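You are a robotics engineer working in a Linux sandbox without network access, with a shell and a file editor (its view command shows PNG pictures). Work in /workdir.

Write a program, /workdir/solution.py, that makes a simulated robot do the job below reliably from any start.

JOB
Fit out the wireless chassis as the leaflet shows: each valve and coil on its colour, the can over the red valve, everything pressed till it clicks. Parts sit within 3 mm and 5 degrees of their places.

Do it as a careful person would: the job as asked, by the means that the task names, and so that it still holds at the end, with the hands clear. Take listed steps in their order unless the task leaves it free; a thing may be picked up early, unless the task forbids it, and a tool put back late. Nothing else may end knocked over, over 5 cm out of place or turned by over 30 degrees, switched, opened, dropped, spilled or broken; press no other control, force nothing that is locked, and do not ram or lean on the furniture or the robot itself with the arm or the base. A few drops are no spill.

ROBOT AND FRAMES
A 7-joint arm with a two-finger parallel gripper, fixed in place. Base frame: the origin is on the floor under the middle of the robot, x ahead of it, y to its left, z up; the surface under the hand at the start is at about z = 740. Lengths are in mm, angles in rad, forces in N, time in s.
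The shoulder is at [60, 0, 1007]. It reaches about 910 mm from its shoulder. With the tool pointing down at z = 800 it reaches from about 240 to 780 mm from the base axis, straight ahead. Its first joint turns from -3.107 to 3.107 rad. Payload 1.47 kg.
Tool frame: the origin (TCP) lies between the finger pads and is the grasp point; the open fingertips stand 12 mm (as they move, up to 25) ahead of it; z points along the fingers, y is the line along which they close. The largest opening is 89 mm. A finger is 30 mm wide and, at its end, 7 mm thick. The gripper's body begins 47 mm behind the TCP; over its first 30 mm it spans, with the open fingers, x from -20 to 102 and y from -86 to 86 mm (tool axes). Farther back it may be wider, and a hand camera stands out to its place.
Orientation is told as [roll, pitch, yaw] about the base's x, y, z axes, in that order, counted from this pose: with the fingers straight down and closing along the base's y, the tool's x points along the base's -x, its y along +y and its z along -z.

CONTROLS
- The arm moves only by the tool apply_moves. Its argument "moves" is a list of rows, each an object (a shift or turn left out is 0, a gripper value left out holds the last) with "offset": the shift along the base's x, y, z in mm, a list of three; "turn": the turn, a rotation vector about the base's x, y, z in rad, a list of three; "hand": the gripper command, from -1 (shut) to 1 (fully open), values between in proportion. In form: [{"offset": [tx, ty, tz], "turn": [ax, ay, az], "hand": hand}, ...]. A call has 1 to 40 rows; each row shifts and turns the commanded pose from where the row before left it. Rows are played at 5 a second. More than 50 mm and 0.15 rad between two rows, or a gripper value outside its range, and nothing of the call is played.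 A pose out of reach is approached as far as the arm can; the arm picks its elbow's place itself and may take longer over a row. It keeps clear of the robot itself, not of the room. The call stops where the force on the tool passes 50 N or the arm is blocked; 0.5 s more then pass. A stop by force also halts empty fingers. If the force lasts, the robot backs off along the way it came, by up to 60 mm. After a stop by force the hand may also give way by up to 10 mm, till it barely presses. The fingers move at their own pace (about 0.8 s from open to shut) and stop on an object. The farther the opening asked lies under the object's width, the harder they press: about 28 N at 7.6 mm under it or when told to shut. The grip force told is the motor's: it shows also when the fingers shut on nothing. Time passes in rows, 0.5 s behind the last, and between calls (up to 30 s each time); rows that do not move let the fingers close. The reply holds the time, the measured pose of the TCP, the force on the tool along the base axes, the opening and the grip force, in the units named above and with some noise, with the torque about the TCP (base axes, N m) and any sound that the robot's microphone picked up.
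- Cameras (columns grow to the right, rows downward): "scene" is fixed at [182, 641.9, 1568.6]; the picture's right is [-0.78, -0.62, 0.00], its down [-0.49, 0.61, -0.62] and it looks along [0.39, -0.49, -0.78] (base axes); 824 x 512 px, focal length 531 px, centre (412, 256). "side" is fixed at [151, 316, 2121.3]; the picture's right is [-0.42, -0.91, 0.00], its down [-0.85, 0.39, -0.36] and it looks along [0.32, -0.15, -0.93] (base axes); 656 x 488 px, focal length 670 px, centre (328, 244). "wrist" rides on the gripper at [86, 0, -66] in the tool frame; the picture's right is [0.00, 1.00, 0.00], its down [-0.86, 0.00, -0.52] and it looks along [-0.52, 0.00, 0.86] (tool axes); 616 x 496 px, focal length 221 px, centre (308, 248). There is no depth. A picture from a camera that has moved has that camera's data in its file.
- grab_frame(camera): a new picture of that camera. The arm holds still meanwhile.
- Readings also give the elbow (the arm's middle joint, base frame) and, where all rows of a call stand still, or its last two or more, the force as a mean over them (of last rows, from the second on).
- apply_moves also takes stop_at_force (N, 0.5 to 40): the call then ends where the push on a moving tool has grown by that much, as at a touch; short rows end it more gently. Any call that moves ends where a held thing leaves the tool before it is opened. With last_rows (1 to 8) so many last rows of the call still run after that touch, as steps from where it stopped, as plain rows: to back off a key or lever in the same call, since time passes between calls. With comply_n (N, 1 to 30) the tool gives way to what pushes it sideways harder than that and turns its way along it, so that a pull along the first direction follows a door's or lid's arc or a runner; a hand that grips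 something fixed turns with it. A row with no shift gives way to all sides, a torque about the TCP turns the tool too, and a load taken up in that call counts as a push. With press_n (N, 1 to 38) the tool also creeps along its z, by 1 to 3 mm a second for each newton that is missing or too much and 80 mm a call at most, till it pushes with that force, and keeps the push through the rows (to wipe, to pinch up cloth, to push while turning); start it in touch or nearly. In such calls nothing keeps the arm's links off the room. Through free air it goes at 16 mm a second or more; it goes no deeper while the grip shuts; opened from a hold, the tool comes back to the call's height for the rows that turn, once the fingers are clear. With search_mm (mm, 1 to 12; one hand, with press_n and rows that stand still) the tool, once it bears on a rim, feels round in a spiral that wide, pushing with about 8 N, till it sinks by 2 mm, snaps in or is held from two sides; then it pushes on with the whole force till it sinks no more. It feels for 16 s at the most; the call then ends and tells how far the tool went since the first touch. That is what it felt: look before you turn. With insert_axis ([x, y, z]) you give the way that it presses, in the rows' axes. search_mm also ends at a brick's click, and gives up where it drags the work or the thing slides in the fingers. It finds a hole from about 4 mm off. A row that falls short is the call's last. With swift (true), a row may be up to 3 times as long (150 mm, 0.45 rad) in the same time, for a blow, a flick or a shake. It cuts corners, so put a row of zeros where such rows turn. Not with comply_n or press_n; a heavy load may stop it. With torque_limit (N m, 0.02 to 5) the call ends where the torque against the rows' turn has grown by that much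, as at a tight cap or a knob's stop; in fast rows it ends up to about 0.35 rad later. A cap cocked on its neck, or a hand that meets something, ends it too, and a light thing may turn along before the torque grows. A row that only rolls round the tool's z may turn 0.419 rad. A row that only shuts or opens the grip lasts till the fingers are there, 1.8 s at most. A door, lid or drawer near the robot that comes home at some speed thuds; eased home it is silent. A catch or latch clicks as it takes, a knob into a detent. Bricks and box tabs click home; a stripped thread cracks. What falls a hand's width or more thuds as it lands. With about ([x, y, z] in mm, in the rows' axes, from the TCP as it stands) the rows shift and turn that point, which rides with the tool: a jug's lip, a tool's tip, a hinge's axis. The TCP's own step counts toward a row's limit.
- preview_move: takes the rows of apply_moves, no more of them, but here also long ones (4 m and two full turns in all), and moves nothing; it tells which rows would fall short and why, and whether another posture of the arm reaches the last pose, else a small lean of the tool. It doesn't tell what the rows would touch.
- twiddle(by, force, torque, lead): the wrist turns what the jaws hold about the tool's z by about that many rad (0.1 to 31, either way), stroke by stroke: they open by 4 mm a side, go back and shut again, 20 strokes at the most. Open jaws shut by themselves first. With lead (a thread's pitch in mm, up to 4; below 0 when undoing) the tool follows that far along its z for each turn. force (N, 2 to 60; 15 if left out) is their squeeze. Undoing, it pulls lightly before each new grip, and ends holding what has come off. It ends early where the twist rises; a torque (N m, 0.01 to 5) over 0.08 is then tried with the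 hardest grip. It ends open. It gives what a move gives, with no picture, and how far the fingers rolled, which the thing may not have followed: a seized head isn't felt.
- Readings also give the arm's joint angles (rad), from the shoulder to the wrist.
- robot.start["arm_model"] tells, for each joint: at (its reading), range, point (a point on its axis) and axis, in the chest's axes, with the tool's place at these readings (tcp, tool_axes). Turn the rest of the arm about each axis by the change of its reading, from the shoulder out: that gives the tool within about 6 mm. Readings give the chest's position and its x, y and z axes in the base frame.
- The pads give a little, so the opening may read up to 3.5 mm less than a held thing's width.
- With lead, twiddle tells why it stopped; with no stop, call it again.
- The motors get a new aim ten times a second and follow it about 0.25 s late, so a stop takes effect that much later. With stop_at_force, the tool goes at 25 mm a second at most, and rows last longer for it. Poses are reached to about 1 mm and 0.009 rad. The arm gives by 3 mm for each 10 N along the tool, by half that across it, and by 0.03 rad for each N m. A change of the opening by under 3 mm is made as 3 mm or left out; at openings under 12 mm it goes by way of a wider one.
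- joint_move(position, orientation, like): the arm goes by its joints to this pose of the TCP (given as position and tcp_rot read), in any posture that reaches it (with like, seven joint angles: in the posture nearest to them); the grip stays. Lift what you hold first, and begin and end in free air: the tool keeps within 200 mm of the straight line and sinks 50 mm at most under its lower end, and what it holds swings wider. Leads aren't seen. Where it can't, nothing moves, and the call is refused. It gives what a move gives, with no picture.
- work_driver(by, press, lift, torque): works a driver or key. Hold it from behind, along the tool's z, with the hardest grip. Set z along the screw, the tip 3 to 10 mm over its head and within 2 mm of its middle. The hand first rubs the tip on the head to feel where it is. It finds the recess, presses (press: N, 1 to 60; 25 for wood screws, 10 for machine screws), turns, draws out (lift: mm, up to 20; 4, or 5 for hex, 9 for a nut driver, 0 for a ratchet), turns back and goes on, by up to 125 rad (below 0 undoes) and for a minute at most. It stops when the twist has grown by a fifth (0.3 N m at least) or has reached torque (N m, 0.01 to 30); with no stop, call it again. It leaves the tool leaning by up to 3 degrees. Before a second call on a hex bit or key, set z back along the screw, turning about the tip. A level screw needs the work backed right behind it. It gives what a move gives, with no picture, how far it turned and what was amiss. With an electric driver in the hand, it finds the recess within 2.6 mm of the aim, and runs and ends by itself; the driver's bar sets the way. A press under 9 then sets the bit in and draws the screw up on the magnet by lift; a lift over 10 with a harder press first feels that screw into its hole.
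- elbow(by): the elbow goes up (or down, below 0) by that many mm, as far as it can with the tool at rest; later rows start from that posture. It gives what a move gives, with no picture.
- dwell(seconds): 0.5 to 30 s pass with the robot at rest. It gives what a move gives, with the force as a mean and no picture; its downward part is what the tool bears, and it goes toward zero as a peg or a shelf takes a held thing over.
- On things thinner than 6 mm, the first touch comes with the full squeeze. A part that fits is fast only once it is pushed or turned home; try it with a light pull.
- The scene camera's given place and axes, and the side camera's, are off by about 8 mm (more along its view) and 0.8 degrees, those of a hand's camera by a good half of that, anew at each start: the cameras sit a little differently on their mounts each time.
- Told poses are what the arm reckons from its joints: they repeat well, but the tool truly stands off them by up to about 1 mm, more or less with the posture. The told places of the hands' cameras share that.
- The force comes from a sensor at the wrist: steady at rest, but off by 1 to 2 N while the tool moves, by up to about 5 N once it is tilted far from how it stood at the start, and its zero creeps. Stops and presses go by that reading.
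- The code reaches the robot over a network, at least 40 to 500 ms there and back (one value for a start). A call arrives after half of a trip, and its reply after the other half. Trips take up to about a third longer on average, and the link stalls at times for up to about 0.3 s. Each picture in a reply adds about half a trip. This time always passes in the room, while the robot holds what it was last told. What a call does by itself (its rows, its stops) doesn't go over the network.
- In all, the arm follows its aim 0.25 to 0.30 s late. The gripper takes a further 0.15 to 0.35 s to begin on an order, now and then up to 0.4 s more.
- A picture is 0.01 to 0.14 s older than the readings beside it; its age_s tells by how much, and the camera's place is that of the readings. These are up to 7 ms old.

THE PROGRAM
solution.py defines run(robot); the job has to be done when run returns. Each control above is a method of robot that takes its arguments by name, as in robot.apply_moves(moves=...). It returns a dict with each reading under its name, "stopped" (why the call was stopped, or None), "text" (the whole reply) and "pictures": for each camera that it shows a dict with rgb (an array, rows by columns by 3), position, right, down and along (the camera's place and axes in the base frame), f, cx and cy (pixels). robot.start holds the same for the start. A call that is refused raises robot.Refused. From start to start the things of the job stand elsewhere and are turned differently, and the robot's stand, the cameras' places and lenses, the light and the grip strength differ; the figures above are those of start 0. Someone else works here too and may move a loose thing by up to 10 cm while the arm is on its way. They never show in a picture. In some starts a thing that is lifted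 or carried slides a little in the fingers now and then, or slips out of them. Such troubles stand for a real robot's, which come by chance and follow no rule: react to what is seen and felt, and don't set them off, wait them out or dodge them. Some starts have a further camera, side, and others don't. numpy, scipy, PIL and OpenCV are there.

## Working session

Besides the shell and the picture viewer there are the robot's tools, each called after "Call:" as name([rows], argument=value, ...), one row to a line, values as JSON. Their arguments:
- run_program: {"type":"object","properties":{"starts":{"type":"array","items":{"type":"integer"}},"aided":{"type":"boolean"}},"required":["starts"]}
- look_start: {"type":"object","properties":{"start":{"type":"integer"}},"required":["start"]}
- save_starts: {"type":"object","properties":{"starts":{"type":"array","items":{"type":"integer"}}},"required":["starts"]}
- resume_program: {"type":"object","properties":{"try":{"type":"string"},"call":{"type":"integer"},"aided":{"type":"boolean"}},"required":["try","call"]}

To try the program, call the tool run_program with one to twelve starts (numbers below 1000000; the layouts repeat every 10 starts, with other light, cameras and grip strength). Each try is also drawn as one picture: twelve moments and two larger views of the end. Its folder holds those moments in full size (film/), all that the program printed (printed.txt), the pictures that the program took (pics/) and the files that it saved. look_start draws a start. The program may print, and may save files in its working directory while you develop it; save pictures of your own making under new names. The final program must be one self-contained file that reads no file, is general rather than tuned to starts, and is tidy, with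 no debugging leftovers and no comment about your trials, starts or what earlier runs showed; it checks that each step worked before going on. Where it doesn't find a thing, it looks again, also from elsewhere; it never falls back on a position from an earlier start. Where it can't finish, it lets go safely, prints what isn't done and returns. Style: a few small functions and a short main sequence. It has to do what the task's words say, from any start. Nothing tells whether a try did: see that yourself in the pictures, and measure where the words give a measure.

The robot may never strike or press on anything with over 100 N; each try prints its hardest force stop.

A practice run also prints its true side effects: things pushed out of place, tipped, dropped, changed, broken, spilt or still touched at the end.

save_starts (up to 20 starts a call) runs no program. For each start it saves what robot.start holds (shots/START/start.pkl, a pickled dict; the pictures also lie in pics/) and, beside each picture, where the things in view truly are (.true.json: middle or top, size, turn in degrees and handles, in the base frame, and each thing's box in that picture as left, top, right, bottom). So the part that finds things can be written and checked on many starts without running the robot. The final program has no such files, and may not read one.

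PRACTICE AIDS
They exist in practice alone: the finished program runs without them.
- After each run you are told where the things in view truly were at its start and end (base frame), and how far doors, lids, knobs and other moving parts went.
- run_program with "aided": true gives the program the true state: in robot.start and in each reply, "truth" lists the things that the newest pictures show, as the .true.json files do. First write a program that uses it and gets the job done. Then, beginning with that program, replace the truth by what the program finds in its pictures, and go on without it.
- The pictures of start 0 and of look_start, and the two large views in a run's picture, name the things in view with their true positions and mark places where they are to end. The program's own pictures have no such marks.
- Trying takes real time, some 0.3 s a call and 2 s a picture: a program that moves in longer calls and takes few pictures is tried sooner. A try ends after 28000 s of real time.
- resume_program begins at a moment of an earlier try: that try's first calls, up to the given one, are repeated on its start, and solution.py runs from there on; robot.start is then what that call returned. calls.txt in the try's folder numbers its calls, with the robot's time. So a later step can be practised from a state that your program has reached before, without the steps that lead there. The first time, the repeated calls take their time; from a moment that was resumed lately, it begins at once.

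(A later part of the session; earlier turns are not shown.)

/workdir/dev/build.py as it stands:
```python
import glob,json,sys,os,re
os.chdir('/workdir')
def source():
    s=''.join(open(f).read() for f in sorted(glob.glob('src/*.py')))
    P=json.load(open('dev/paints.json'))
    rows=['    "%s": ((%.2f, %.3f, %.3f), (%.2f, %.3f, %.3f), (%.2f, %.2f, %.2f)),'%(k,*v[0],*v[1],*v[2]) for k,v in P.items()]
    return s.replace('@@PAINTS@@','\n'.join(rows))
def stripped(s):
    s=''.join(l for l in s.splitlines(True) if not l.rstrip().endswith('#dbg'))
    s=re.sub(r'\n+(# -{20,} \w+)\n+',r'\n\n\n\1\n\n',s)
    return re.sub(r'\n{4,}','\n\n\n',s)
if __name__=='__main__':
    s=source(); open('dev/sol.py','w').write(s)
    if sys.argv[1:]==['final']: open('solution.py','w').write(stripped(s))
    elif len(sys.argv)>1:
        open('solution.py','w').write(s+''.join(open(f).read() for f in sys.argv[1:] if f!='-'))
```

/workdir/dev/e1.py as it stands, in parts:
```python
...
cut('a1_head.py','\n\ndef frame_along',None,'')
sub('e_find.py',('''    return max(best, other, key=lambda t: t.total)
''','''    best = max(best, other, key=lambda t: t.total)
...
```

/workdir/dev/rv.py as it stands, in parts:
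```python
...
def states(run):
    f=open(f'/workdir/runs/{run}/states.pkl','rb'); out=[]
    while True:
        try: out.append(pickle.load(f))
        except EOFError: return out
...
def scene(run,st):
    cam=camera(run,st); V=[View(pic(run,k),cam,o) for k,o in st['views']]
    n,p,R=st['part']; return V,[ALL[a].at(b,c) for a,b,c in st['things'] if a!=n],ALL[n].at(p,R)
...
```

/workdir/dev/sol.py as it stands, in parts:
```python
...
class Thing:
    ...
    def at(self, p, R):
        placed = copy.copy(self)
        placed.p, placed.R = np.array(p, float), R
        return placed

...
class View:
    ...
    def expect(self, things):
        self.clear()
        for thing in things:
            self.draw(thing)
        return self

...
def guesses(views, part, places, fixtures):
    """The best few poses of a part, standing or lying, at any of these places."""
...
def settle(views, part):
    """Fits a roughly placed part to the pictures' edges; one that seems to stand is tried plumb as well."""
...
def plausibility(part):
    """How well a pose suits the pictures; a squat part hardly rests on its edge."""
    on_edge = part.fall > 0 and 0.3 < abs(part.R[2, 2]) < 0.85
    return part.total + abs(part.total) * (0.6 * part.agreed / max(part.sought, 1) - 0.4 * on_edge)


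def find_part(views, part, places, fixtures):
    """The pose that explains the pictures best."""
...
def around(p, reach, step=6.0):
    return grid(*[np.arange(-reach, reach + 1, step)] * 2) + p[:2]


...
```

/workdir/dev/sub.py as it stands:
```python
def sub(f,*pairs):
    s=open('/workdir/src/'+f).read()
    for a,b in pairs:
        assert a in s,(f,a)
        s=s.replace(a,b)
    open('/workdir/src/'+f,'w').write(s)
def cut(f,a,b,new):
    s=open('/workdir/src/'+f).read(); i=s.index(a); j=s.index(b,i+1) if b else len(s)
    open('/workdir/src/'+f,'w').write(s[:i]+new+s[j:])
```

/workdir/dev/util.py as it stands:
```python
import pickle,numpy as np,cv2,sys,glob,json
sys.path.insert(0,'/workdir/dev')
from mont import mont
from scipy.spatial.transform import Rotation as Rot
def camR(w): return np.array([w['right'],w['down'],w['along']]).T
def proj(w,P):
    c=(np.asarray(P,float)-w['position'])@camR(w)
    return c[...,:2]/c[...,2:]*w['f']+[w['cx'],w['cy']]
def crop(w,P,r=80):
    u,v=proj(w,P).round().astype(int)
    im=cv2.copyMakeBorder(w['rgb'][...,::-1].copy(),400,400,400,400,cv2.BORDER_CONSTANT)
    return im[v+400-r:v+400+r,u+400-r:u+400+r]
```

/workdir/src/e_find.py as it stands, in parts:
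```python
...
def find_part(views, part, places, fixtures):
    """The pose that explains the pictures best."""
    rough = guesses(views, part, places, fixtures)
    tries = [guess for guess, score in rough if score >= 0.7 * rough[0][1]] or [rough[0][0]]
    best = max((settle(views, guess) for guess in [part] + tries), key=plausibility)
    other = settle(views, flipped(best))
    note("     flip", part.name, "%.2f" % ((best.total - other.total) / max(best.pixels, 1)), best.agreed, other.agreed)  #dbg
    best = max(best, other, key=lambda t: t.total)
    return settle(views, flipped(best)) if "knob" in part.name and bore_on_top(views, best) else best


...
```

```bash
cd /workdir/dev && export OMP_NUM_THREADS=1 OPENBLAS_NUM_THREADS=1 && (timeout 560 python3 e6.py 014_start40 014_start41 014_start42 014_start43 016_start50 016_start51 > /tmp/a.txt 2>&1 & timeout 560 python3 e6.py 014_start44 014_start45 014_start46 014_start47 016_start59 016_start61 > /tmp/b.txt 2>&1; wait); cat /tmp/a.txt /tmp/b.txt
```

```text
40 can t 90 1  | e19.9 dt90 a0.44 | e19.9 dt90 a0.44
42 large valve t 82 2  | e4.7 dt5 a0.44 | e4.7 dt5 a0.44
105 [27. 29.] [array([1.38, 1.16]), array([1.37, 1.17])]
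44 can t 90 1  | e26.7 dt2 a0.34 | e26.7 dt2 a0.34
44 other small knob t 180 2  | e3.6 dt85 a0.37 | e0.3 dt0 a0.61
44 other small knob t 180 2  | e3.5 dt85 a0.38 | e0.2 dt0 a0.64
44 other small knob t 180 2  | e1.9 dt89 a0.43 | e0.2 dt0 a0.63
44 other small knob t 180 2  | e2.0 dt88 a0.44 | e0.1 dt0 a0.59
46 large knob t 154 2  | e1.5 dt26 a0.41 | e1.4 dt26 a0.41
46 large knob t 88 2  | e4.1 dt92 a0.34 | e1.5 dt0 a0.74
47 can t 90 1  | e7.6 dt3 a0.72 | e7.6 dt3 a0.72
61 other small knob t 90 2  | e4.8 dt90 a0.35 | e1.7 dt0 a0.75
61 other small knob t 90 2  | e4.2 dt90 a0.23 | e1.7 dt2 a0.71
61 other small knob t 90 2  | e3.1 dt90 a0.27 | e0.9 dt1 a0.72
120 [31. 34.] [array([1.45, 6.39]), array([1.27, 0.52])]
```

```bash
cd /workdir/dev && export OMP_NUM_THREADS=1 OPENBLAS_NUM_THREADS=1 && (timeout 560 python3 e6.py 014_start48 014_start49 016_start62 016_start63 012_start30 012_start31 012_start32 012_start33 > /tmp/a.txt 2>&1 & timeout 560 python3 e6.py 016_start67 016_start71 012_start34 012_start36 012_start37 012_start38 012_start39 > /tmp/b.txt 2>&1; wait); cat /tmp/a.txt /tmp/b.txt
```

```text
49 other small knob t 90 2  | e2.4 dt73 a0.44 | e1.8 dt1 a0.56
49 other small knob t 90 2  | e2.2 dt64 a0.39 | e1.5 dt1 a0.61
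49 other small knob t 90 2  | e5.0 dt90 a0.34 | e2.1 dt3 a0.63
49 other small knob t 90 2  | e5.3 dt90 a0.31 | e1.9 dt2 a0.72
49 other small knob t 90 2  | e2.5 dt73 a0.34 | e1.9 dt1 a0.60
49 other small knob t 90 2  | e3.9 dt90 a0.31 | e1.3 dt2 a0.62
49 other small knob t 90 2  | e1.0 dt3 a0.63 | e3.6 dt10 a0.47
63 slim valve t 90 1  | e3.9 dt1 a0.40 | e3.9 dt1 a0.40
32 small knob t 0 2  | e0.5 dt0 a0.76 | e0.6 dt105 a0.44
128 [33. 36.] [array([1.18, 4.13]), array([1.13, 1.34])]
67 green coil t 90 1  | e5.3 dt1 a0.00 | e5.3 dt1 a0.00
95 [25. 27.] [array([1.12, 0.39]), array([1.12, 0.4 ])]
```

```bash
cd /workdir/dev && export OMP_NUM_THREADS=1 OPENBLAS_NUM_THREADS=1 && cat > e7.py <<'E'
from rv import *
import sol
sol.note=lambda *a:None
rng=np.random.default_rng(0)
run=sys.argv[1]
for st in states(run):
    if st['tag']!='look': continue
    n,p,R=st['part']
    if n!='small knob': continue
    V,T,P=scene(run,st)
    for v in V: v.expect(T)
    fx=[x for x in T if x.name in('chassis','rack')]
    for rep in range(4):
        P1=P.at(P.p+rng.normal(size=3)*[4,4,0],np.eye(3))
        rough=sol.guesses(V,P1,around(P1.p,24),fx)
        print('rough',[(round(g.R[2,2],2),round(s)) for g,s in rough])
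        for g in [P1]+[g for g,s in rough]:
            t=sol.settle(V,g); print('   ',round(g.R[2,2],2),'->',round(t.R[2,2],2),round(t.total),t.pixels,round(t.agreed/max(t.sought,1),2),round(sol.plausibility(t)), (t.p-P.p).round(1))
        f=sol.find_part(V,P1,around(P1.p,24),fx); print(' =>',f.R[2,2].round(2))
E
python3 e7.py 012_start32
```

```text
rough [(np.float64(-0.26), 5768), (np.float64(-0.25), 5663), (np.float64(1.0), 5645), (np.float64(0.04), 5143)]
    1.0 -> 1.0 8489 2065 0.76 12354 [ 0. -0. -0.]
    -0.26 -> -0.32 8137 2149 0.42 6915 [ 0.1 -0.5  0.7]
    -0.25 -> -0.22 8050 2125 0.39 9918 [-0.3 -0.6  1.5]
    1.0 -> 1.0 8489 2065 0.76 12354 [ 0. -0. -0.]
    0.04 -> 0.07 7497 1942 0.35 9092 [ 0.9 -0.8  1.2]
 => 1.0
rough [(np.float64(-0.9), 6254), (np.float64(-0.25), 5757), (np.float64(-0.18), 5626), (np.float64(-0.02), 5420)]
    1.0 -> 1.0 8486 2063 0.76 12367 [-0.  0. -0.]
    -0.9 -> -1.0 7973 2079 0.56 10667 [-0.  -0.3 -0. ]
    -0.25 -> -0.26 8159 2052 0.44 10328 [-0.1 -0.1 -0.5]
    -0.18 -> -0.21 7980 2117 0.37 9748 [-0.4 -0.5  1.8]
    -0.02 -> 0.04 7593 1988 0.44 9593 [ 0.3 -2.3  1.7]
 => 1.0
rough [(np.float64(-0.98), 5806), (np.float64(-0.04), 5551), (np.float64(0.02), 5378), (np.float64(0.02), 5094)]
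    1.0 -> 1.0 8486 2066 0.76 12331 [ 0. -0. -0.]
    -0.98 -> -1.0 7977 2079 0.56 10673 [-0.  -0.3 -0. ]
    -0.04 -> -0.13 7749 1982 0.41 9656 [ 0.3  0.4 -0.5]
    0.02 -> -0.01 7321 1984 0.33 8776 [-1.1 -1.6  1.6]
    0.02 -> 0.06 7533 1946 0.34 9079 [ 0.9 -0.7  1.6]
 => 1.0
rough [(np.float64(-0.96), 5946), (np.float64(-0.2), 5668), (np.float64(-0.04), 5381), (np.float64(-0.18), 5255)]
    1.0 -> 1.0 8486 2063 0.76 12331 [-0.  0. -0.]
    -0.96 -> -1.0 7970 2077 0.56 10663 [-0.  -0.3 -0. ]
    -0.2 -> -0.21 8017 2102 0.39 9906 [-0.3 -0.7  1.8]
    -0.04 -> -0.1 7800 1998 0.41 9713 [ 0.3 -0.7  0.2]
    -0.18 -> -0.25 7637 2031 0.36 9290 [-0.1 -0.3 -0.9]
 => 1.0
rough [(np.float64(0.12), -6650), (np.float64(-0.01), -6787), (np.float64(0.11), -6832), (np.float64(-0.04), -6870)]
    1.0 -> 1.0 -12304 1798 0.0 -12304 [-9.3 -0.9  0. ]
    0.12 -> 0.12 -9725 1430 0.0 -9725 [ 1.5 -5.6  1.3]
    -0.01 -> -0.01 -10393 1506 0.0 -10393 [-21.8 -23.9   3.1]
    0.11 -> 0.11 -10868 1579 0.0 -10868 [-9.2 16.3  2. ]
    -0.04 -> -0.04 -11826 1691 0.0 -11826 [-30.3   1.1   5.3]
 => -0.12
rough [(np.float64(0.11), -6073), (np.float64(-0.04), -6672), (np.float64(0.03), -6850), (np.float64(-0.03), -6851)]
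    1.0 -> 1.0 -11968 1760 0.0 -11968 [-2.9 -2.2  0. ]
    0.11 -> 0.11 -8705 1358 0.01 -8642 [ 29.1 -26.2   5.8]
    -0.04 -> -0.04 -10199 1497 0.0 -10199 [-5.8 -9.3  4.1]
    0.03 -> 0.03 -10469 1533 0.0 -10469 [-26.7 -27.9   3.4]
    -0.03 -> -0.03 -11408 1649 0.0 -11408 [-26.   -2.7   5.4]
 => 0.11
rough [(np.float64(-0.11), -4308), (np.float64(-0.1), -6616), (np.float64(-0.23), -6732), (np.float64(-0.01), -6789)]
    1.0 -> 1.0 -12237 1791 0.0 -12237 [1.6 4.2 0. ]
    -0.11 -> -0.09 -7685 1534 0.07 -7368 [ 42.9 -20.   13.4]
    -0.1 -> -0.1 -9874 1452 0.0 -9874 [ 1.1 -3.1  1. ]
    -0.23 -> -0.23 -10597 1551 0.0 -10597 [-4.9 26.5 -0.7]
    -0.01 -> -0.01 -10181 1485 0.0 -10181 [-25.1 -27.3   0.3]
 => 0.07
rough [(np.float64(-0.11), -2905), (np.float64(0.17), -3154), (np.float64(0.05), -6644), (np.float64(0.11), -6813)]
    1.0 -> 1.0 -11801 1736 0.0 -11801 [ 5.5 -2.7  0. ]
    -0.11 -> -0.16 -4237 1553 0.18 -3783 [ 54.1 -28.3  12.6]
    0.17 -> 0.15 -5411 1347 0.09 -5122 [ 50.  -26.3   5.6]
    0.05 -> 0.05 -10260 1502 0.0 -10260 [ -6.6 -13.7   5.7]
    0.11 -> 0.11 -9578 1389 0.0 -9578 [ 3.7  5.7 -4.4]
 => -0.22
rough [(np.float64(-1.0), 8151), (np.float64(-0.18), 8049), (np.float64(0.27), 7983), (np.float64(-0.28), 7776)]
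    1.0 -> 1.0 14894 3400 0.78 21902 [ 0. -0.  0.]
    -1.0 -> -1.0 14063 3431 0.57 18832 [-0.3 -0.3 -0. ]
    -0.18 -> -0.23 13700 3314 0.46 17472 [-0.   0.2 -0.2]
    0.27 -> 0.21 13714 3383 0.47 17593 [-0.1 -0.6 -0.6]
    -0.28 -> -0.25 13667 3300 0.46 17399 [ 0.2  0.2 -0.2]
 => 1.0
rough [(np.float64(-0.99), 8152), (np.float64(-0.31), 7783), (np.float64(-0.1), 7763), (np.float64(-0.09), 7680)]
    1.0 -> 1.0 14893 3401 0.79 21925 [ 0. -0.  0.]
    -0.99 -> -1.0 14065 3435 0.57 18834 [-0.3 -0.3 -0. ]
    -0.31 -> -0.29 13540 3324 0.47 17340 [-0.   0.6  0. ]
    -0.1 -> -0.12 13741 3374 0.39 16989 [-0.8 -0.6  1. ]
    -0.09 -> -0.05 13399 3313 0.4 16607 [-0.4 -2.   2.3]
 => 1.0
rough [(np.float64(-0.99), 8139), (np.float64(-0.26), 8098), (np.float64(-0.31), 7947), (np.float64(-0.1), 7737)]
    1.0 -> 1.0 14894 3400 0.78 21902 [ 0. -0. -0.]
    -0.99 -> -1.0 14066 3432 0.56 18818 [-0.3 -0.3 -0. ]
    -0.26 -> -0.18 13675 3392 0.43 17210 [-0.6 -0.3  0.6]
    -0.31 -> -0.27 13770 3358 0.5 17863 [-0.   0.2  0.2]
    -0.1 -> -0.09 13535 3266 0.39 16720 [-0.1 -1.4  1.4]
 => 1.0
rough [(np.float64(1.0), 8215), (np.float64(-0.27), 8115), (np.float64(-0.26), 7805), (np.float64(0.02), 7175)]
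    1.0 -> 1.0 14893 3401 0.78 21878 [-0. -0. -0.]
    1.0 -> 1.0 14893 3401 0.79 21925 [0. 0. 0.]
    -0.27 -> -0.2 13732 3371 0.44 17326 [-0.4  0.1  0.2]
    -0.26 -> -0.18 13393 3378 0.38 16465 [-0.3 -0.6  0.7]
    0.02 -> 0.03 13011 2980 0.28 15219 [0.2 0.3 0.1]
 => 1.0
rough [(np.float64(-1.0), 6784), (np.float64(-0.16), 6578), (np.float64(-0.08), 6539), (np.float64(-0.04), 6419)]
    1.0 -> 1.0 10104 2210 0.71 14426 [0. 0. 0.]
    -1.0 -> -1.0 9586 2217 0.52 12591 [-0.2 -0.2 -0. ]
    -0.16 -> -0.29 9416 2120 0.39 11626 [-0.1  0.4  0.6]
    -0.08 -> -0.05 9192 2074 0.34 11084 [-0.8 -0.2  0.6]
    -0.04 -> -0.09 9109 2169 0.34 10989 [-1.  -0.9  1.9]
 => 1.0
rough [(np.float64(-1.0), 6776), (np.float64(-0.27), 6713), (np.float64(-0.1), 6439), (np.float64(0.08), 6383)]
    1.0 -> 1.0 10107 2210 0.73 14512 [ 0.1 -0.   0. ]
    -1.0 -> -1.0 9573 2216 0.53 12607 [-0.2 -0.3 -0. ]
    -0.27 -> -0.2 9100 2212 0.37 11103 [-0.7 -0.4  0.9]
    -0.1 -> -0.11 9068 2062 0.35 10946 [-0.5 -0.2  0. ]
    0.08 -> 0.16 9205 1964 0.38 11288 [-0.4  1.   0.4]
 => 1.0
rough [(np.float64(-0.99), 6965), (np.float64(0.05), 6565), (np.float64(-0.09), 6439), (np.float64(0.03), 6261)]
    1.0 -> 1.0 10101 2209 0.72 14441 [ 0. -0.  0.]
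    -0.99 -> -1.0 9586 2217 0.52 12559 [-0.2 -0.2 -0. ]
    0.05 -> 0.14 9390 2136 0.41 11726 [-0.7 -0.2 -0.1]
    -0.09 -> -0.12 9111 2160 0.34 10968 [-0.8 -0.8  1.6]
    0.03 -> 0.1 9248 1995 0.35 11176 [-0.6  1.   0.3]
 => 1.0
rough [(np.float64(-1.0), 6904), (np.float64(0.24), 6663), (np.float64(-0.21), 6624), (np.float64(0.01), 6314)]
    1.0 -> 1.0 10104 2210 0.72 14487 [ 0. -0. -0.]
    -1.0 -> -1.0 9586 2217 0.52 12575 [-0.2 -0.2 -0. ]
    0.24 -> 0.24 9092 2021 0.41 11308 [ 0.3  0.  -0.3]
    -0.21 -> -0.16 9180 2195 0.36 11140 [-0.8 -0.4  1.6]
    0.01 -> -0.03 9293 2030 0.38 11435 [-0.2  0.1  0.6]
 => 1.0
rough [(np.float64(1.0), 6467), (np.float64(0.11), 6458), (np.float64(0.03), 6336), (np.float64(0.1), 6123)]
    1.0 -> 1.0 9686 2121 0.79 14252 [-0. -0.  0.]
    1.0 -> 1.0 9683 2119 0.78 14208 [-0.  0. -0.]
    0.11 -> 0.16 9070 2027 0.38 11144 [-0.3  0.4  0.4]
    0.03 -> 0.06 8939 2040 0.4 11081 [-0.   0.3 -0.1]
    0.1 -> 0.07 8840 2008 0.33 10603 [0.3 0.  0.8]
 => 1.0
rough [(np.float64(-0.99), 6711), (np.float64(0.11), 6360), (np.float64(-0.08), 6275), (np.float64(-0.05), 6034)]
    1.0 -> 1.0 9683 2119 0.8 14327 [-0.  0.  0.]
    -0.99 -> -1.0 9026 2136 0.52 11869 [-0.  -0.1 -0. ]
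    0.11 -> 0.14 9097 2039 0.46 11584 [-0.3  0.4  0.2]
    -0.08 -> -0.1 8834 2027 0.32 10526 [ 0.1  0.2 -0.2]
    -0.05 -> -0.11 8924 1999 0.32 10663 [0.6 0.4 0.4]
 => 1.0
rough [(np.float64(1.0), 6580), (np.float64(0.15), 6475), (np.float64(0.11), 6226), (np.float64(-0.11), 6173)]
    1.0 -> 1.0 9684 2119 0.78 14209 [-0. -0. -0.]
    1.0 -> 1.0 9686 2121 0.79 14252 [0. 0. 0.]
    0.15 -> 0.16 8944 2041 0.39 11049 [-0.4 -0.  -0.1]
    0.11 -> 0.06 8882 2024 0.39 10968 [0.4 0.1 1. ]
    -0.11 -> -0.17 8948 1996 0.35 10802 [0.1 0.6 0.4]
 => 1.0
rough [(np.float64(-1.0), 6668), (np.float64(0.14), 6481), (np.float64(0.06), 6267), (np.float64(0.14), 6176)]
    1.0 -> 1.0 9686 2121 0.79 14252 [0. 0. 0.]
    -1.0 -> -1.0 9025 2137 0.53 11898 [-0.  -0.1 -0. ]
    0.14 -> 0.16 8907 2031 0.35 10796 [-0.5  0.  -0.3]
    0.06 -> 0.12 9119 2032 0.44 11542 [-0.1  0.4  0.5]
    0.14 -> 0.07 8805 2006 0.34 10599 [0.6 0.1 0.4]
 => 1.0
```

```bash
cd /workdir/dev && export OMP_NUM_THREADS=1 OPENBLAS_NUM_THREADS=1 && python3 - <<'E'
from sub import sub
sub('e_find.py',
('''    rough = guesses(views, part, places, fixtures)
    tries = [guess for guess, score in rough if score >= 0.7 * rough[0][1]] or [rough[0][0]]
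    best = max((settle(views, guess) for guess in [part] + tries), key=plausibility)
''','''    (first, top), *others = guesses(views, part, places, fixtures)
    tries = [part, first] + [guess for guess, score in others if score >= 0.7 * top]
    if part.fall:
        tries.append(part.at(first.p, np.eye(3)))
    best = max((settle(views, guess) for guess in tries), key=plausibility)
'''))
E
cd .. && python3 dev/build.py && cd dev && (timeout 560 python3 e6.py 014_start48 014_start49 016_start62 016_start63 012_start30 012_start31 012_start32 012_start33 014_start40 014_start41 014_start42 014_start43 016_start50 016_start51 > /tmp/a.txt 2>&1 & timeout 560 python3 e6.py 016_start67 016_start71 012_start34 012_start36 012_start37 012_start38 012_start39 014_start44 014_start45 014_start46 014_start47 016_start59 016_start61 > /tmp/b.txt 2>&1; wait); cat /tmp/a.txt /tmp/b.txt
```

```text
49 other small knob t 90 2  | e2.4 dt73 a0.44 | e1.8 dt1 a0.56
49 other small knob t 90 2  | e2.2 dt64 a0.39 | e1.5 dt1 a0.61
49 other small knob t 90 2  | e5.0 dt90 a0.34 | e2.1 dt3 a0.63
49 other small knob t 90 2  | e5.3 dt90 a0.31 | e1.9 dt2 a0.72
49 other small knob t 90 2  | e2.5 dt73 a0.34 | e1.9 dt1 a0.60
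49 other small knob t 90 2  | e3.9 dt90 a0.31 | e1.3 dt2 a0.62
49 other small knob t 90 2  | e1.0 dt3 a0.63 | e3.6 dt10 a0.47
63 slim valve t 90 1  | e3.9 dt1 a0.40 | e3.9 dt1 a0.40
40 can t 90 1  | e15.7 dt82 a0.72 | e15.7 dt82 a0.72
40 grey valve t 90 2  | e3.6 dt1 a0.52 | e3.6 dt1 a0.52
41 large knob t 0 2  | e1.3 dt51 a0.49 | e0.4 dt0 a0.75
41 large knob t 90 2  | e2.2 dt90 a0.38 | e0.9 dt1 a0.67
241 [63. 73.] [array([1.22, 3.22]), array([1.18, 0.73])]
67 green coil t 90 1  | e5.3 dt1 a0.00 | e5.3 dt1 a0.00
44 can t 90 1  | e18.0 dt1 a0.37 | e30.6 dt90 a0.40
44 other small knob t 180 2  | e3.4 dt86 a0.42 | e0.4 dt0 a0.54
44 other small knob t 180 2  | e2.3 dt97 a0.44 | e0.2 dt0 a0.61
46 large knob t 154 2  | e1.4 dt26 a0.41 | e1.5 dt26 a0.39
59 other small knob t 0 2  | e1.3 dt105 a0.45 | e0.9 dt0 a0.79
61 other small knob t 90 2  | e3.2 dt90 a0.24 | e1.1 dt1 a0.75
217 [56. 66.] [array([1.17, 2.2 ]), array([1.19, 0.88])]
```

```bash
cd /workdir && python3 dev/build.py final && python3 -c "import solution; print('ok')" && grep -nE "note\(|report\(|dump\(|open\(|#dbg|truth" solution.py; awk 'length>120{print FILENAME": "FNR": "length}' solution.py; wc -l solution.py; python3 -m pyflakes solution.py 2>&1 | head; grep -n "#" solution.py | head -30; diff dev/attic/solution_015.py solution.py; rm -rf __pycache__; cp solution.py dev/attic/solution_017.py
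```

```text
ok
1570 solution.py
python3.13: No module named pyflakes
41:# ---------------------------------------------------------------- colours
43:# Mean, spread and correlations of (log brightness, redness, blueness), with the bench's green as white.
97:# ---------------------------------------------------------------- shapes
280:# ---------------------------------------------------------------- vision
638:# ---------------------------------------------------------------- arm
920:# ---------------------------------------------------------------- looking
1104:# ---------------------------------------------------------------- planning
1303:# ---------------------------------------------------------------- handling
558c558,560
<         score[(np.linalg.norm(p - p[k], axis=1) < 25) & (R[:, :, 2] @ R[k, :, 2] > 0.6)] = -np.inf
---
>         alike = R[:, :, 2] @ R[k, :, 2]
>         alike = np.abs(alike) > 0.85 if part.fall else alike > 0.6
>         score[alike & (np.linalg.norm(p - p[k], axis=1) < 25)] = -np.inf
599a602,607
> def plausibility(part):
>     """How well a pose suits the pictures; a squat part hardly rests on its edge."""
>     on_edge = part.fall > 0 and 0.3 < abs(part.R[2, 2]) < 0.85
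>     return part.total + abs(part.total) * (0.6 * part.agreed / max(part.sought, 1) - 0.4 * on_edge)
> 
> 
602,605c610,614
<     rough = guesses(views, part, places, fixtures)
<     tries = [guess for guess, score in rough[:2] if score >= 0.7 * rough[0][1]] or [rough[0][0]]
<     tries = [settle(views, guess) for guess in [part] + tries]
<     best = max(tries, key=lambda t: t.total)
---
>     (first, top), *others = guesses(views, part, places, fixtures)
>     tries = [part, first] + [guess for guess, score in others if score >= 0.7 * top]
>     if part.fall:
>         tries.append(part.at(first.p, np.eye(3)))
>     best = max((settle(views, guess) for guess in tries), key=plausibility)
1012c1021
<     return part.total < -0.5 * part.pixels
---
>     return part.total < -1.5 * part.pixels
1419c1428
<     inward = -0.15 * (force - cell.force[2]) * unit(cell.arm.offset(cell.p))
---
>     inward = -0.2 * (force - cell.force[2]) * unit(cell.arm.offset(cell.p))
```

Call:
run_program(starts=[80,81,82,83,84,85,86,87,88,89], aided=false)

```text
start 80: the program ran to its end; ended at 923 s after 518 calls; force stops 0; side effects: none; picture: runs/017_start80/film.png
truly, at the start (base frame, mm): wireless chassis middle [563.0, 57.0, 792.0], turned -90.0 degrees; red radio valve middle [593.0, -338.0, 789.0], turned -167.0 degrees; gold radio valve middle [427.0, -161.0, 755.0], turned -56.0 degrees; grey radio valve middle [761.0, -49.0, 755.0], turned -85.0 degrees; large glass valve middle [733.0, -138.0, 759.0], turned -31.0 degrees; slim glass valve middle [602.0, -246.0, 759.0], turned 52.0 degrees; green tuning coil middle [705.0, 298.0, 755.0], turned 78.0 degrees; orange tuning coil middle [664.0, 507.0, 755.0], turned -7.0 degrees; small control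 knob middle [462.0, 511.0, 750.0], turned -66.0 degrees; large control knob middle [747.0, 45.0, 750.0], turned -159.0 degrees; small control knob middle [420.0, 131.0, 750.0], turned 121.0 degrees; screening can middle [595.0, 436.0, 762.0], turned -11.0 degrees; valve rack middle [533.0, -299.0, 748.0], turned -63.0 degrees
truly, at the end (base frame, mm): wireless chassis middle [563.0, 57.0, 792.0], turned -90.0 degrees; red radio valve middle [566.0, 175.0, 825.0], turned -72.0 degrees; gold radio valve middle [624.0, 108.0, 825.0], turned -11.0 degrees; grey radio valve middle [560.0, 103.0, 825.0], turned 104.0 degrees; large glass valve middle [559.0, 27.0, 831.0], turned -106.0 degrees; slim glass valve middle [555.0, -51.0, 828.0], turned -170.0 degrees; green tuning coil middle [628.0, 176.0, 811.0], turned 85.0 degrees; orange tuning coil middle [625.0, 38.0, 806.0], turned -160.0 degrees; small control knob middle [499.0, -43.0, 796.0], turned -101.0 degrees; large control knob middle [499.0, 57.0, 796.0], turned -89.0 degrees; small control knob middle [498.0, 157.0, 796.0], turned 119.0 degrees; screening can middle [566.0, 175.0, 824.0], turned -144.0 degrees; wireless leaflet middle [938.0, 12.0, 873.0], turned -96.0 degrees
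All parts are pressed home.

start 81: the program ran to its end; ended at 1146 s after 613 calls; force stops 0; side effects: none; picture: runs/017_start81/film.png
truly, at the start (base frame, mm): wireless chassis middle [507.0, 10.0, 792.0], turned -161.0 degrees; red radio valve middle [720.0, -246.0, 755.0], turned -158.0 degrees; gold radio valve middle [505.0, -356.0, 755.0], turned -150.0 degrees; grey radio valve middle [736.0, -172.0, 755.0], turned -65.0 degrees; large glass valve middle [732.0, -315.0, 759.0], turned -10.0 degrees; slim glass valve middle [636.0, -401.0, 754.0], turned 0.0 degrees; green tuning coil middle [606.0, 241.0, 755.0], turned 134.0 degrees; orange tuning coil middle [654.0, 394.0, 755.0], turned 66.0 degrees; small control knob middle [585.0, 428.0, 750.0], turned 96.0 degrees; large control knob middle [711.0, 196.0, 750.0], turned 34.0 degrees; small control knob middle [756.0, 263.0, 750.0], turned 133.0 degrees; screening can middle [409.0, 318.0, 762.0], turned 4.0 degrees; valve rack middle [618.0, -280.0, 748.0], turned -90.0 degrees
truly, at the end (base frame, mm): wireless chassis middle [507.0, 10.0, 792.0], turned -161.0 degrees; red radio valve middle [620.0, 44.0, 825.0], turned 134.0 degrees; gold radio valve middle [574.0, -33.0, 825.0], turned 155.0 degrees; grey radio valve middle [550.0, 27.0, 825.0], turned -151.0 degrees; large glass valve middle [477.0, 4.0, 831.0], turned 14.0 degrees; slim glass valve middle [402.0, -17.0, 828.0], turned 180.0 degrees; green tuning coil middle [640.0, -14.0, 811.0], turned -155.0 degrees; orange tuning coil middle [508.0, -55.0, 806.0], turned 60.0 degrees; small control knob middle [391.0, 38.0, 796.0], turned 141.0 degrees; large control knob middle [486.0, 71.0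, 796.0], turned 89.0 degrees; small control knob middle [581.0, 103.0, 796.0], turned -166.0 degrees; screening can middle [620.0, 44.0, 824.0], turned -36.0 degrees; wireless leaflet middle [926.0, 124.0, 873.0], turned -100.0 degrees; valve rack middle [618.0, -280.0, 748.0], turned -90.0 degrees
Setback: the arm found no way there.
All parts are pressed home.

start 82: the program ran to its end; ended at 1078 s after 589 calls; force stops 0; side effects: none; picture: runs/017_start82/film.png
truly, at the start (base frame, mm): wireless chassis middle [525.0, 117.0, 792.0], turned 3.0 degrees; red radio valve middle [623.0, -64.0, 755.0], turned -128.0 degrees; gold radio valve middle [497.0, -55.0, 755.0], turned -60.0 degrees; grey radio valve middle [599.0, -385.0, 755.0], turned -101.0 degrees; large glass valve middle [504.0, -148.0, 759.0], turned -75.0 degrees; slim glass valve middle [705.0, -383.0, 754.0], turned -79.0 degrees; green tuning coil middle [523.0, 426.0, 755.0], turned -11.0 degrees; orange tuning coil middle [794.0, 431.0, 755.0], turned -172.0 degrees; small control knob middle [776.0, 273.0, 750.0], turned -83.0 degrees; large control knob middle [575.0, 312.0, 750.0], turned 136.0 degrees; small control knob middle [691.0, 344.0, 750.0], turned -101.0 degrees; screening can middle [374.0, 304.0, 762.0], turned 88.0 degrees
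truly, at the end (base frame, mm): wireless chassis middle [525.0, 117.0, 792.0], turned 3.0 degrees; red radio valve middle [407.0, 116.0, 825.0], turned -125.0 degrees; gold radio valve middle [472.0, 177.0, 825.0], turned -116.0 degrees; grey radio valve middle [479.0, 113.0, 825.0], turned 174.0 degrees; large glass valve middle [555.0, 115.0, 831.0], turned -93.0 degrees; slim glass valve middle [633.0, 114.0, 828.0], turned -129.0 degrees; green tuning coil middle [404.0, 178.0, 811.0], turned -4.0 degrees; orange tuning coil middle [542.0, 180.0, 806.0], turned 70.0 degrees; small control knob middle [628.0, 58.0, 796.0], turned -113.0 degrees; large control knob middle [528.0, 53.0, 796.0], turned 126.0 degrees; small control knob middle [428.0, 49.0, 796.0], turned -16.0 degrees; screening can middle [407.0, 116.0, 824.0], turned 111.0 degrees
All parts are pressed home.

start 83: the program ran to its end; ended at 1158 s after 628 calls; force stops 0; side effects: none; picture: runs/017_start83/film.png
truly, at the start (base frame, mm): wireless chassis middle [542.0, 16.0, 792.0], turned 100.0 degrees; red radio valve middle [528.0, -490.0, 755.0], turned 71.0 degrees; gold radio valve middle [515.0, -187.0, 755.0], turned -122.0 degrees; grey radio valve middle [477.0, -406.0, 765.0], turned -155.0 degrees; large glass valve middle [713.0, -243.0, 759.0], turned 43.0 degrees; slim glass valve middle [403.0, -322.0, 754.0], turned -92.0 degrees; green tuning coil middle [727.0, -44.0, 755.0], turned -19.0 degrees; orange tuning coil middle [518.0, 445.0, 755.0], turned -76.0 degrees; small control knob middle [719.0, 37.0, 750.0], turned -58.0 degrees; large control knob middle [739.0, 124.0, 750.0], turned -160.0 degrees; small control knob middle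 [513.0, 219.0, 750.0], turned -121.0 degrees; screening can middle [803.0, 332.0, 762.0], turned 150.0 degrees
truly, at the end (base frame, mm): wireless chassis middle [542.0, 16.0, 792.0], turned 100.0 degrees; red radio valve middle [558.0, -101.0, 825.0], turned -179.0 degrees; gold radio valve middle [489.0, -44.0, 825.0], turned -120.0 degrees; grey radio valve middle [551.0, -29.0, 825.0], turned -179.0 degrees; large glass valve middle [541.0, 46.0, 831.0], turned -175.0 degrees; slim glass valve middle [531.0, 124.0, 828.0], turned -63.0 degrees; green tuning coil middle [496.0, -111.0, 811.0], turned -22.0 degrees; orange tuning coil middle [477.0, 25.0, 806.0], turned -145.0 degrees; small control knob middle [622.0, -72.0, 796.0], turned -88.0 degrees; large control knob middle [605.0, 27.0, 796.0], turned 179.0 degrees; small control knob middle [588.0, 125.0, 796.0], turned -146.0 degrees; screening can middle [558.0, -101.0, 824.0], turned 125.0 degrees; valve rack middle [507.0, -330.0, 748.0], turned -94.0 degrees; wireless leaflet middle [913.0, -110.0, 873.0], turned -80.0 degrees
Setback: the fingers did not close on the large knob as they should.
All parts are pressed home.

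start 84: the program ran to its end; ended at 1204 s after 584 calls; force stops 0; side effects: none; picture: runs/017_start84/film.png
truly, at the start (base frame, mm): wireless chassis middle [456.0, -7.0, 792.0], turned 9.0 degrees; red radio valve middle [504.0, -278.0, 755.0], turned -150.0 degrees; gold radio valve middle [642.0, -418.0, 755.0], turned -174.0 degrees; grey radio valve middle [693.0, -156.0, 755.0], turned -4.0 degrees; large glass valve middle [530.0, -403.0, 759.0], turned -72.0 degrees; slim glass valve middle [725.0, -42.0, 754.0], turned -43.0 degrees; green tuning coil middle [681.0, 76.0, 755.0], turned -59.0 degrees; orange tuning coil middle [737.0, 330.0, 755.0], turned -134.0 degrees; small control knob middle [719.0, 158.0, 750.0], turned 40.0 degrees; large control knob middle [483.0, 493.0, 750.0], turned 35.0 degrees; small control knob middle [614.0, 248.0, 750.0], turned -176.0 degrees; screening can middle [418.0, 201.0, 762.0], turned 58.0 degrees; valve rack middle [629.0, -289.0, 748.0], turned -90.0 degrees
truly, at the end (base frame, mm): wireless chassis middle [456.0, -7.0, 792.0], turned 9.0 degrees; red radio valve middle [339.0, -22.0, 825.0], turned 105.0 degrees; gold radio valve middle [397.0, 46.0, 825.0], turned 125.0 degrees; grey radio valve middle [411.0, -16.0, 825.0], turned 114.0 degrees; large glass valve middle [486.0, -6.0, 831.0], turned -55.0 degrees; slim glass valve middle [564.0, 3.0, 828.0], turned 124.0 degrees; green tuning coil middle [329.0, 39.0, 811.0], turned -145.0 degrees; orange tuning coil middle [466.0, 57.0, 806.0], turned -78.0 degrees; small control knob middle [565.0, -54.0, 796.0], turned 63.0 degrees; large control knob middle [466.0, -70.0, 796.0], turned 30.0 degrees; small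 control knob middle [368.0, -86.0, 796.0], turned 108.0 degrees; screening can middle [339.0, -22.0, 824.0], turned 116.0 degrees
All parts are pressed home.

start 85: the program ran to its end; ended at 1108 s after 588 calls; force stops 0; side effects: none; picture: runs/017_start85/film.png
truly, at the start (base frame, mm): wireless chassis middle [429.0, 23.0, 792.0], turned -81.0 degrees; red radio valve middle [477.0, -293.0, 755.0], turned 88.0 degrees; gold radio valve middle [749.0, -238.0, 755.0], turned -13.0 degrees; grey radio valve middle [576.0, -433.0, 755.0], turned -155.0 degrees; large glass valve middle [682.0, -80.0, 759.0], turned 48.0 degrees; slim glass valve middle [454.0, -190.0, 754.0], turned 80.0 degrees; green tuning coil middle [656.0, 97.0, 755.0], turned 162.0 degrees; orange tuning coil middle [747.0, 237.0, 755.0], turned 46.0 degrees; small control knob middle [662.0, 26.0, 750.0], turned -64.0 degrees; large control knob middle [833.0, 353.0, 750.0], turned 72.0 degrees; small control knob middle [758.0, 134.0, 750.0], turned 76.0 degrees; screening can middle [452.0, 306.0, 762.0], turned 47.0 degrees
truly, at the end (base frame, mm): wireless chassis middle [429.0, 23.0, 792.0], turned -81.0 degrees; red radio valve middle [414.0, 140.0, 825.0], turned -30.0 degrees; gold radio valve middle [482.0, 82.0, 825.0], turned -146.0 degrees; grey radio valve middle [420.0, 68.0, 825.0], turned -114.0 degrees; large glass valve middle [430.0, -8.0, 831.0], turned 136.0 degrees; green tuning coil middle [475.0, 150.0, 811.0], turned 164.0 degrees; orange tuning coil middle [494.0, 13.0, 806.0], turned 130.0 degrees; small control knob middle [350.0, 111.0, 796.0], turned -103.0 degrees; large control knob middle [366.0, 12.0, 796.0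], turned 62.0 degrees; small control knob middle [383.0, -87.0, 796.0], turned 131.0 degrees; screening can middle [414.0, 140.0, 824.0], turned -134.0 degrees
All parts are pressed home.

start 86: the program ran to its end; ended at 1043 s after 572 calls; force stops 0; side effects: none; picture: runs/017_start86/film.png
truly, at the start (base frame, mm): wireless chassis middle [480.0, 62.0, 792.0], turned 17.0 degrees; red radio valve middle [558.0, -172.0, 766.0], turned -172.0 degrees; gold radio valve middle [599.0, -381.0, 755.0], turned -176.0 degrees; grey radio valve middle [652.0, -400.0, 755.0], turned 50.0 degrees; large glass valve middle [433.0, -182.0, 759.0], turned -75.0 degrees; slim glass valve middle [717.0, -97.0, 754.0], turned 165.0 degrees; green tuning coil middle [418.0, 272.0, 755.0], turned 83.0 degrees; orange tuning coil middle [527.0, 293.0, 755.0], turned 31.0 degrees; small control knob middle [425.0, 353.0, 750.0], turned -95.0 degrees; large control knob middle [739.0, 60.0, 750.0], turned 14.0 degrees; small control knob middle [660.0, 439.0, 750.0], turned 13.0 degrees; screening can middle [615.0, 572.0, 762.0], turned -143.0 degrees; valve rack middle [538.0, -206.0, 748.0], turned -104.0 degrees
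truly, at the end (base frame, mm): wireless chassis middle [480.0, 62.0, 792.0], turned 17.0 degrees; red radio valve middle [366.0, 31.0, 825.0], turned 145.0 degrees; gold radio valve middle [413.0, 106.0, 825.0], turned -95.0 degrees; grey radio valve middle [436.0, 46.0, 825.0], turned 134.0 degrees; large glass valve middle [509.0, 67.0, 831.0], turned 37.0 degrees; slim glass valve middle [585.0, 86.0, 828.0], turned -88.0 degrees; green tuning coil middle [347.0, 90.0, 811.0], turned 54.0 degrees; orange tuning coil middle [480.0, 127.0, 806.0], turned 67.0 degrees; small control knob middle [403.0, -29.0, 796.0], turned -160.0 degrees; large control knob middle [498.0, 1.0, 796.0], turned -41.0 degrees; small control knob middle [594.0, 30.0, 796.0], turned 48.0 degrees; screening can middle [366.0, 31.0, 824.0], turned 34.0 degrees; valve rack middle [535.0, -207.0, 748.0], turned -105.0 degrees
All parts are pressed home.

start 87: the program ran to its end; ended at 1154 s after 623 calls; force stops 0; side effects: none; picture: runs/017_start87/film.png
truly, at the start (base frame, mm): wireless chassis middle [499.0, -14.0, 792.0], turned -3.0 degrees; red radio valve middle [474.0, -340.0, 755.0], turned 118.0 degrees; gold radio valve middle [709.0, -403.0, 755.0], turned -57.0 degrees; grey radio valve middle [750.0, -114.0, 755.0], turned -147.0 degrees; large glass valve middle [741.0, -279.0, 759.0], turned -84.0 degrees; slim glass valve middle [648.0, -162.0, 754.0], turned 180.0 degrees; green tuning coil middle [627.0, 421.0, 755.0], turned -165.0 degrees; orange tuning coil middle [785.0, 386.0, 755.0], turned 148.0 degrees; small control knob middle [390.0, 274.0, 750.0], turned -86.0 degrees; large control knob middle [620.0, 305.0, 750.0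], turned -104.0 degrees; small control knob middle [484.0, 314.0, 750.0], turned -67.0 degrees; screening can middle [383.0, 193.0, 762.0], turned -73.0 degrees
truly, at the end (base frame, mm): wireless chassis middle [498.0, -14.0, 792.0], turned -3.0 degrees; red radio valve middle [381.0, -4.0, 825.0], turned -60.0 degrees; gold radio valve middle [452.0, 50.0, 825.0], turned 13.0 degrees; grey radio valve middle [452.0, -14.0, 825.0], turned 45.0 degrees; large glass valve middle [528.0, -19.0, 831.0], turned -75.0 degrees; slim glass valve middle [606.0, -27.0, 828.0], turned 135.0 degrees; green tuning coil middle [384.0, 58.0, 811.0], turned 110.0 degrees; orange tuning coil middle [521.0, 47.0, 806.0], turned 58.0 degrees; small control knob middle [595.0, -83.0, 796.0], turned -176.0 degrees; large control knob middle [495.0, -78.0, 796.0], turned -100.0 degrees; small control knob middle [395.0, -73.0, 796.0], turned -132.0 degrees; screening can middle [381.0, -4.0, 824.0], turned 154.0 degrees; valve rack middle [609.0, -291.0, 748.0], turned -101.0 degrees
Setback: the orange coil slipped out of the fingers.
All parts are pressed home.

start 88: the program ran to its end; ended at 1171 s after 619 calls; force stops 0; side effects: none; picture: runs/017_start88/film.png
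truly, at the start (base frame, mm): wireless chassis middle [483.0, 128.0, 792.0], turned -178.0 degrees; red radio valve middle [488.0, -105.0, 755.0], turned 116.0 degrees; gold radio valve middle [755.0, -124.0, 755.0], turned 51.0 degrees; grey radio valve middle [700.0, -258.0, 755.0], turned -95.0 degrees; large glass valve middle [601.0, -258.0, 769.0], turned -140.0 degrees; slim glass valve middle [746.0, -37.0, 754.0], turned -119.0 degrees; green tuning coil middle [736.0, 74.0, 755.0], turned 21.0 degrees; orange tuning coil middle [452.0, 265.0, 755.0], turned -18.0 degrees; small control knob middle [584.0, 322.0, 750.0], turned -31.0 degrees; large control knob middle [719.0, 190.0, 750.0], turned -135.0 degrees; small control knob middle [696.0, 434.0, 750.0], turned -89.0 degrees; screening can middle [696.0, 317.0, 762.0], turned -128.0 degrees; valve rack middle [612.0, -200.0, 748.0], turned -90.0 degrees
truly, at the end (base frame, mm): wireless chassis middle [483.0, 128.0, 792.0], turned -178.0 degrees; red radio valve middle [601.0, 127.0, 825.0], turned -94.0 degrees; gold radio valve middle [535.0, 67.0, 825.0], turned -178.0 degrees; grey radio valve middle [529.0, 131.0, 825.0], turned 143.0 degrees; large glass valve middle [453.0, 131.0, 831.0], turned 155.0 degrees; slim glass valve middle [375.0, 132.0, 828.0], turned -89.0 degrees; green tuning coil middle [603.0, 65.0, 811.0], turned 66.0 degrees; orange tuning coil middle [465.0, 65.0, 806.0], turned -171.0 degrees; small control knob middle [581.0, 195.0, 796.0], turned -51.0 degrees; large control knob middle [481.0, 192.0, 796.0], turned -69.0 degrees; small control knob middle [381.0, 189.0, 796.0], turned -147.0 degrees; screening can middle [601.0, 127.0, 824.0], turned -93.0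 degrees; wireless leaflet middle [927.0, 10.0, 873.0], turned -95.0 degrees; valve rack middle [612.0, -200.0, 748.0], turned -90.0 degrees
Setback: the gold valve has moved.
All parts are pressed home.

start 89: the program ran to its end; ended at 1150 s after 594 calls; force stops 0; side effects: none; picture: runs/017_start89/film.png
truly, at the start (base frame, mm): wireless chassis middle [465.0, 36.0, 792.0], turned -52.0 degrees; red radio valve middle [730.0, -315.0, 755.0], turned -54.0 degrees; gold radio valve middle [740.0, -242.0, 755.0], turned -21.0 degrees; grey radio valve middle [445.0, -400.0, 755.0], turned -85.0 degrees; large glass valve middle [438.0, -238.0, 759.0], turned -115.0 degrees; slim glass valve middle [704.0, 71.0, 754.0], turned -68.0 degrees; green tuning coil middle [565.0, 315.0, 755.0], turned -58.0 degrees; orange tuning coil middle [610.0, 446.0, 755.0], turned 84.0 degrees; small control knob middle [393.0, 367.0, 750.0], turned 136.0 degrees; large control knob middle [663.0, 253.0, 750.0], turned 7.0 degrees; small control knob middle [658.0, 545.0, 750.0], turned 173.0 degrees; screening can middle [471.0, 463.0, 762.0], turned 1.0 degrees; valve rack middle [533.0, -271.0, 748.0], turned -104.0 degrees
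truly, at the end (base frame, mm): wireless chassis middle [465.0, 36.0, 792.0], turned -52.0 degrees; red radio valve middle [396.0, 131.0, 825.0], turned -140.0 degrees; gold radio valve middle [483.0, 113.0, 825.0], turned 137.0 degrees; grey radio valve middle [435.0, 71.0, 825.0], turned 89.0 degrees; large glass valve middle [480.0, 10.0, 831.0], turned -53.0 degrees; slim glass valve middle [525.0, -54.0, 828.0], turned 120.0 degrees; green tuning coil middle [445.0, 169.0, 811.0], turned -75.0 degrees; orange tuning coil middle [526.0, 58.0, 806.0], turned 49.0 degrees; small control knob middle [476.0, -83.0, 796.0], turned 111.0 degrees; large control knob middle [415.0, -4.0, 796.0], turned 52.0 degrees; small control knob middle [353.0, 75.0, 796.0], turned 138.0 degrees; screening can middle [396.0, 131.0, 824.0], turned 151.0 degrees
All parts are pressed home.
```

View /workdir/runs/017_start85/film.png

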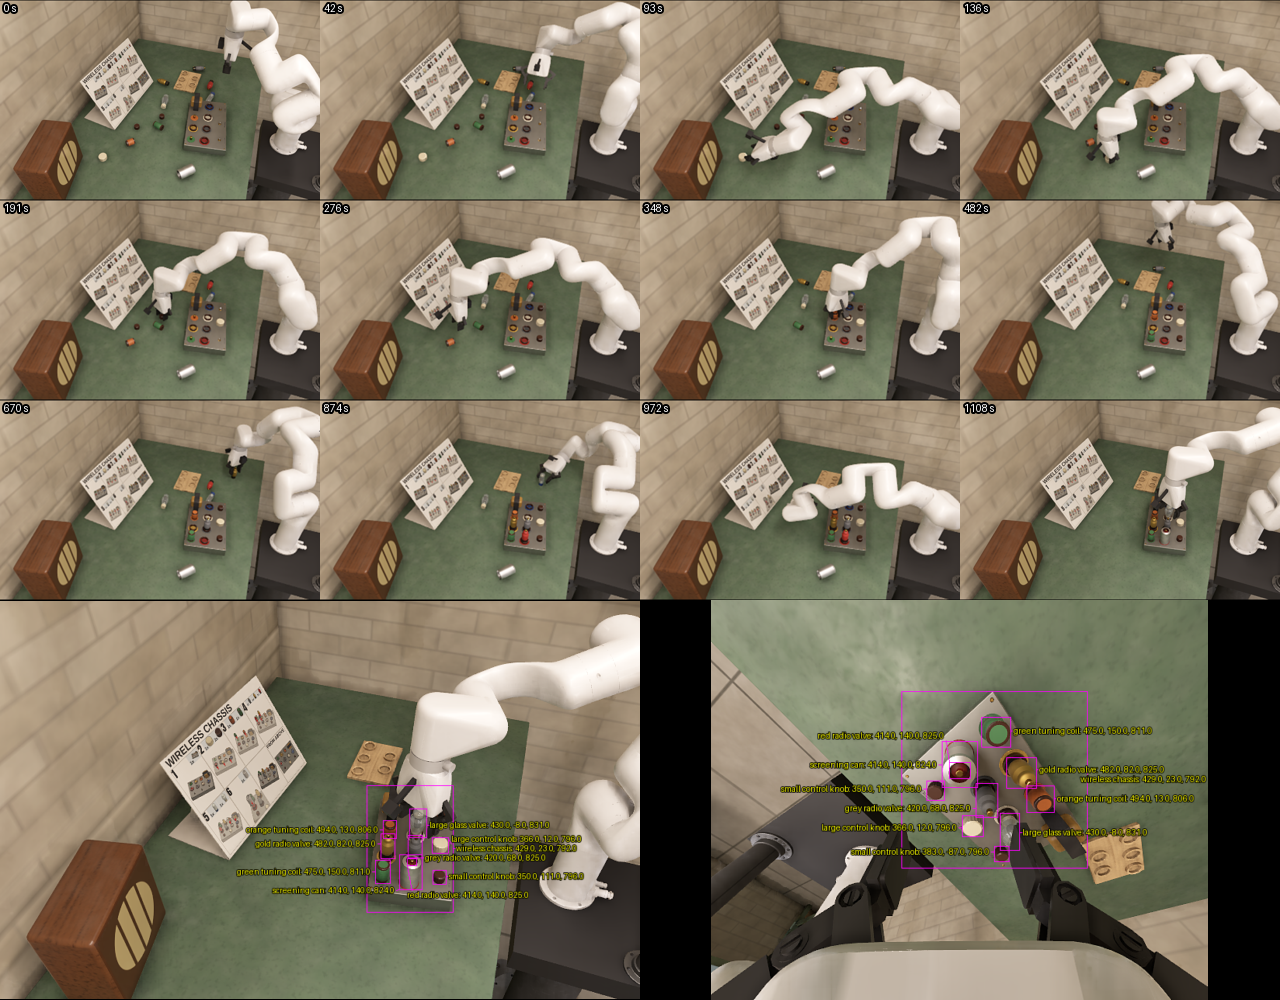

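```bash
cd /workdir && cmp solution.py runs/017_start85/solution.py && cmp solution.py dev/attic/solution_017.py && echo "solution.py is the tested build"; ls runs/017_start85 runs/017_start85/film; ls runs/017_start85/pics | tail -6; for s in 80 81 82 83 84 85 86 87 88 89; do echo "== $s"; cat runs/017_start$s/printed.txt; done; tail -5 runs/017_start85/calls.txt; cat dev/ver.py | head -40
```

```text
solution.py is the tested build
runs/017_start85:
calls.txt
film
film.png
pics
printed.txt
solution.py

runs/017_start85/film:
00_0s.png
01_42s.png
02_93s.png
03_136s.png
04_191s.png
05_276s.png
06_348s.png
07_482s.png
08_670s.png
09_874s.png
10_972s.png
11_1108s.png
631_wrist.json
631_wrist.png
637_wrist.json
637_wrist.png
640_wrist.json
640_wrist.png
== 80
All parts are pressed home.
== 81
Setback: the arm found no way there.
All parts are pressed home.
== 82
All parts are pressed home.
== 83
Setback: the fingers did not close on the large knob as they should.
All parts are pressed home.
== 84
All parts are pressed home.
== 85
All parts are pressed home.
== 86
All parts are pressed home.
== 87
Setback: the orange coil slipped out of the fingers.
All parts are pressed home.
== 88
Setback: the gold valve has moved.
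All parts are pressed home.
== 89
All parts are pressed home.
584 1101.7 s grab_frame
585 1103.7 s apply_moves
586 1105.7 s apply_moves
587 1105.9 s grab_frame
588 1107.7 s apply_moves
import sys,glob,json,os
for d in sorted(glob.glob(f'/workdir/runs/{sys.argv[1]}_start*')): print(d, os.listdir(d)); break
```

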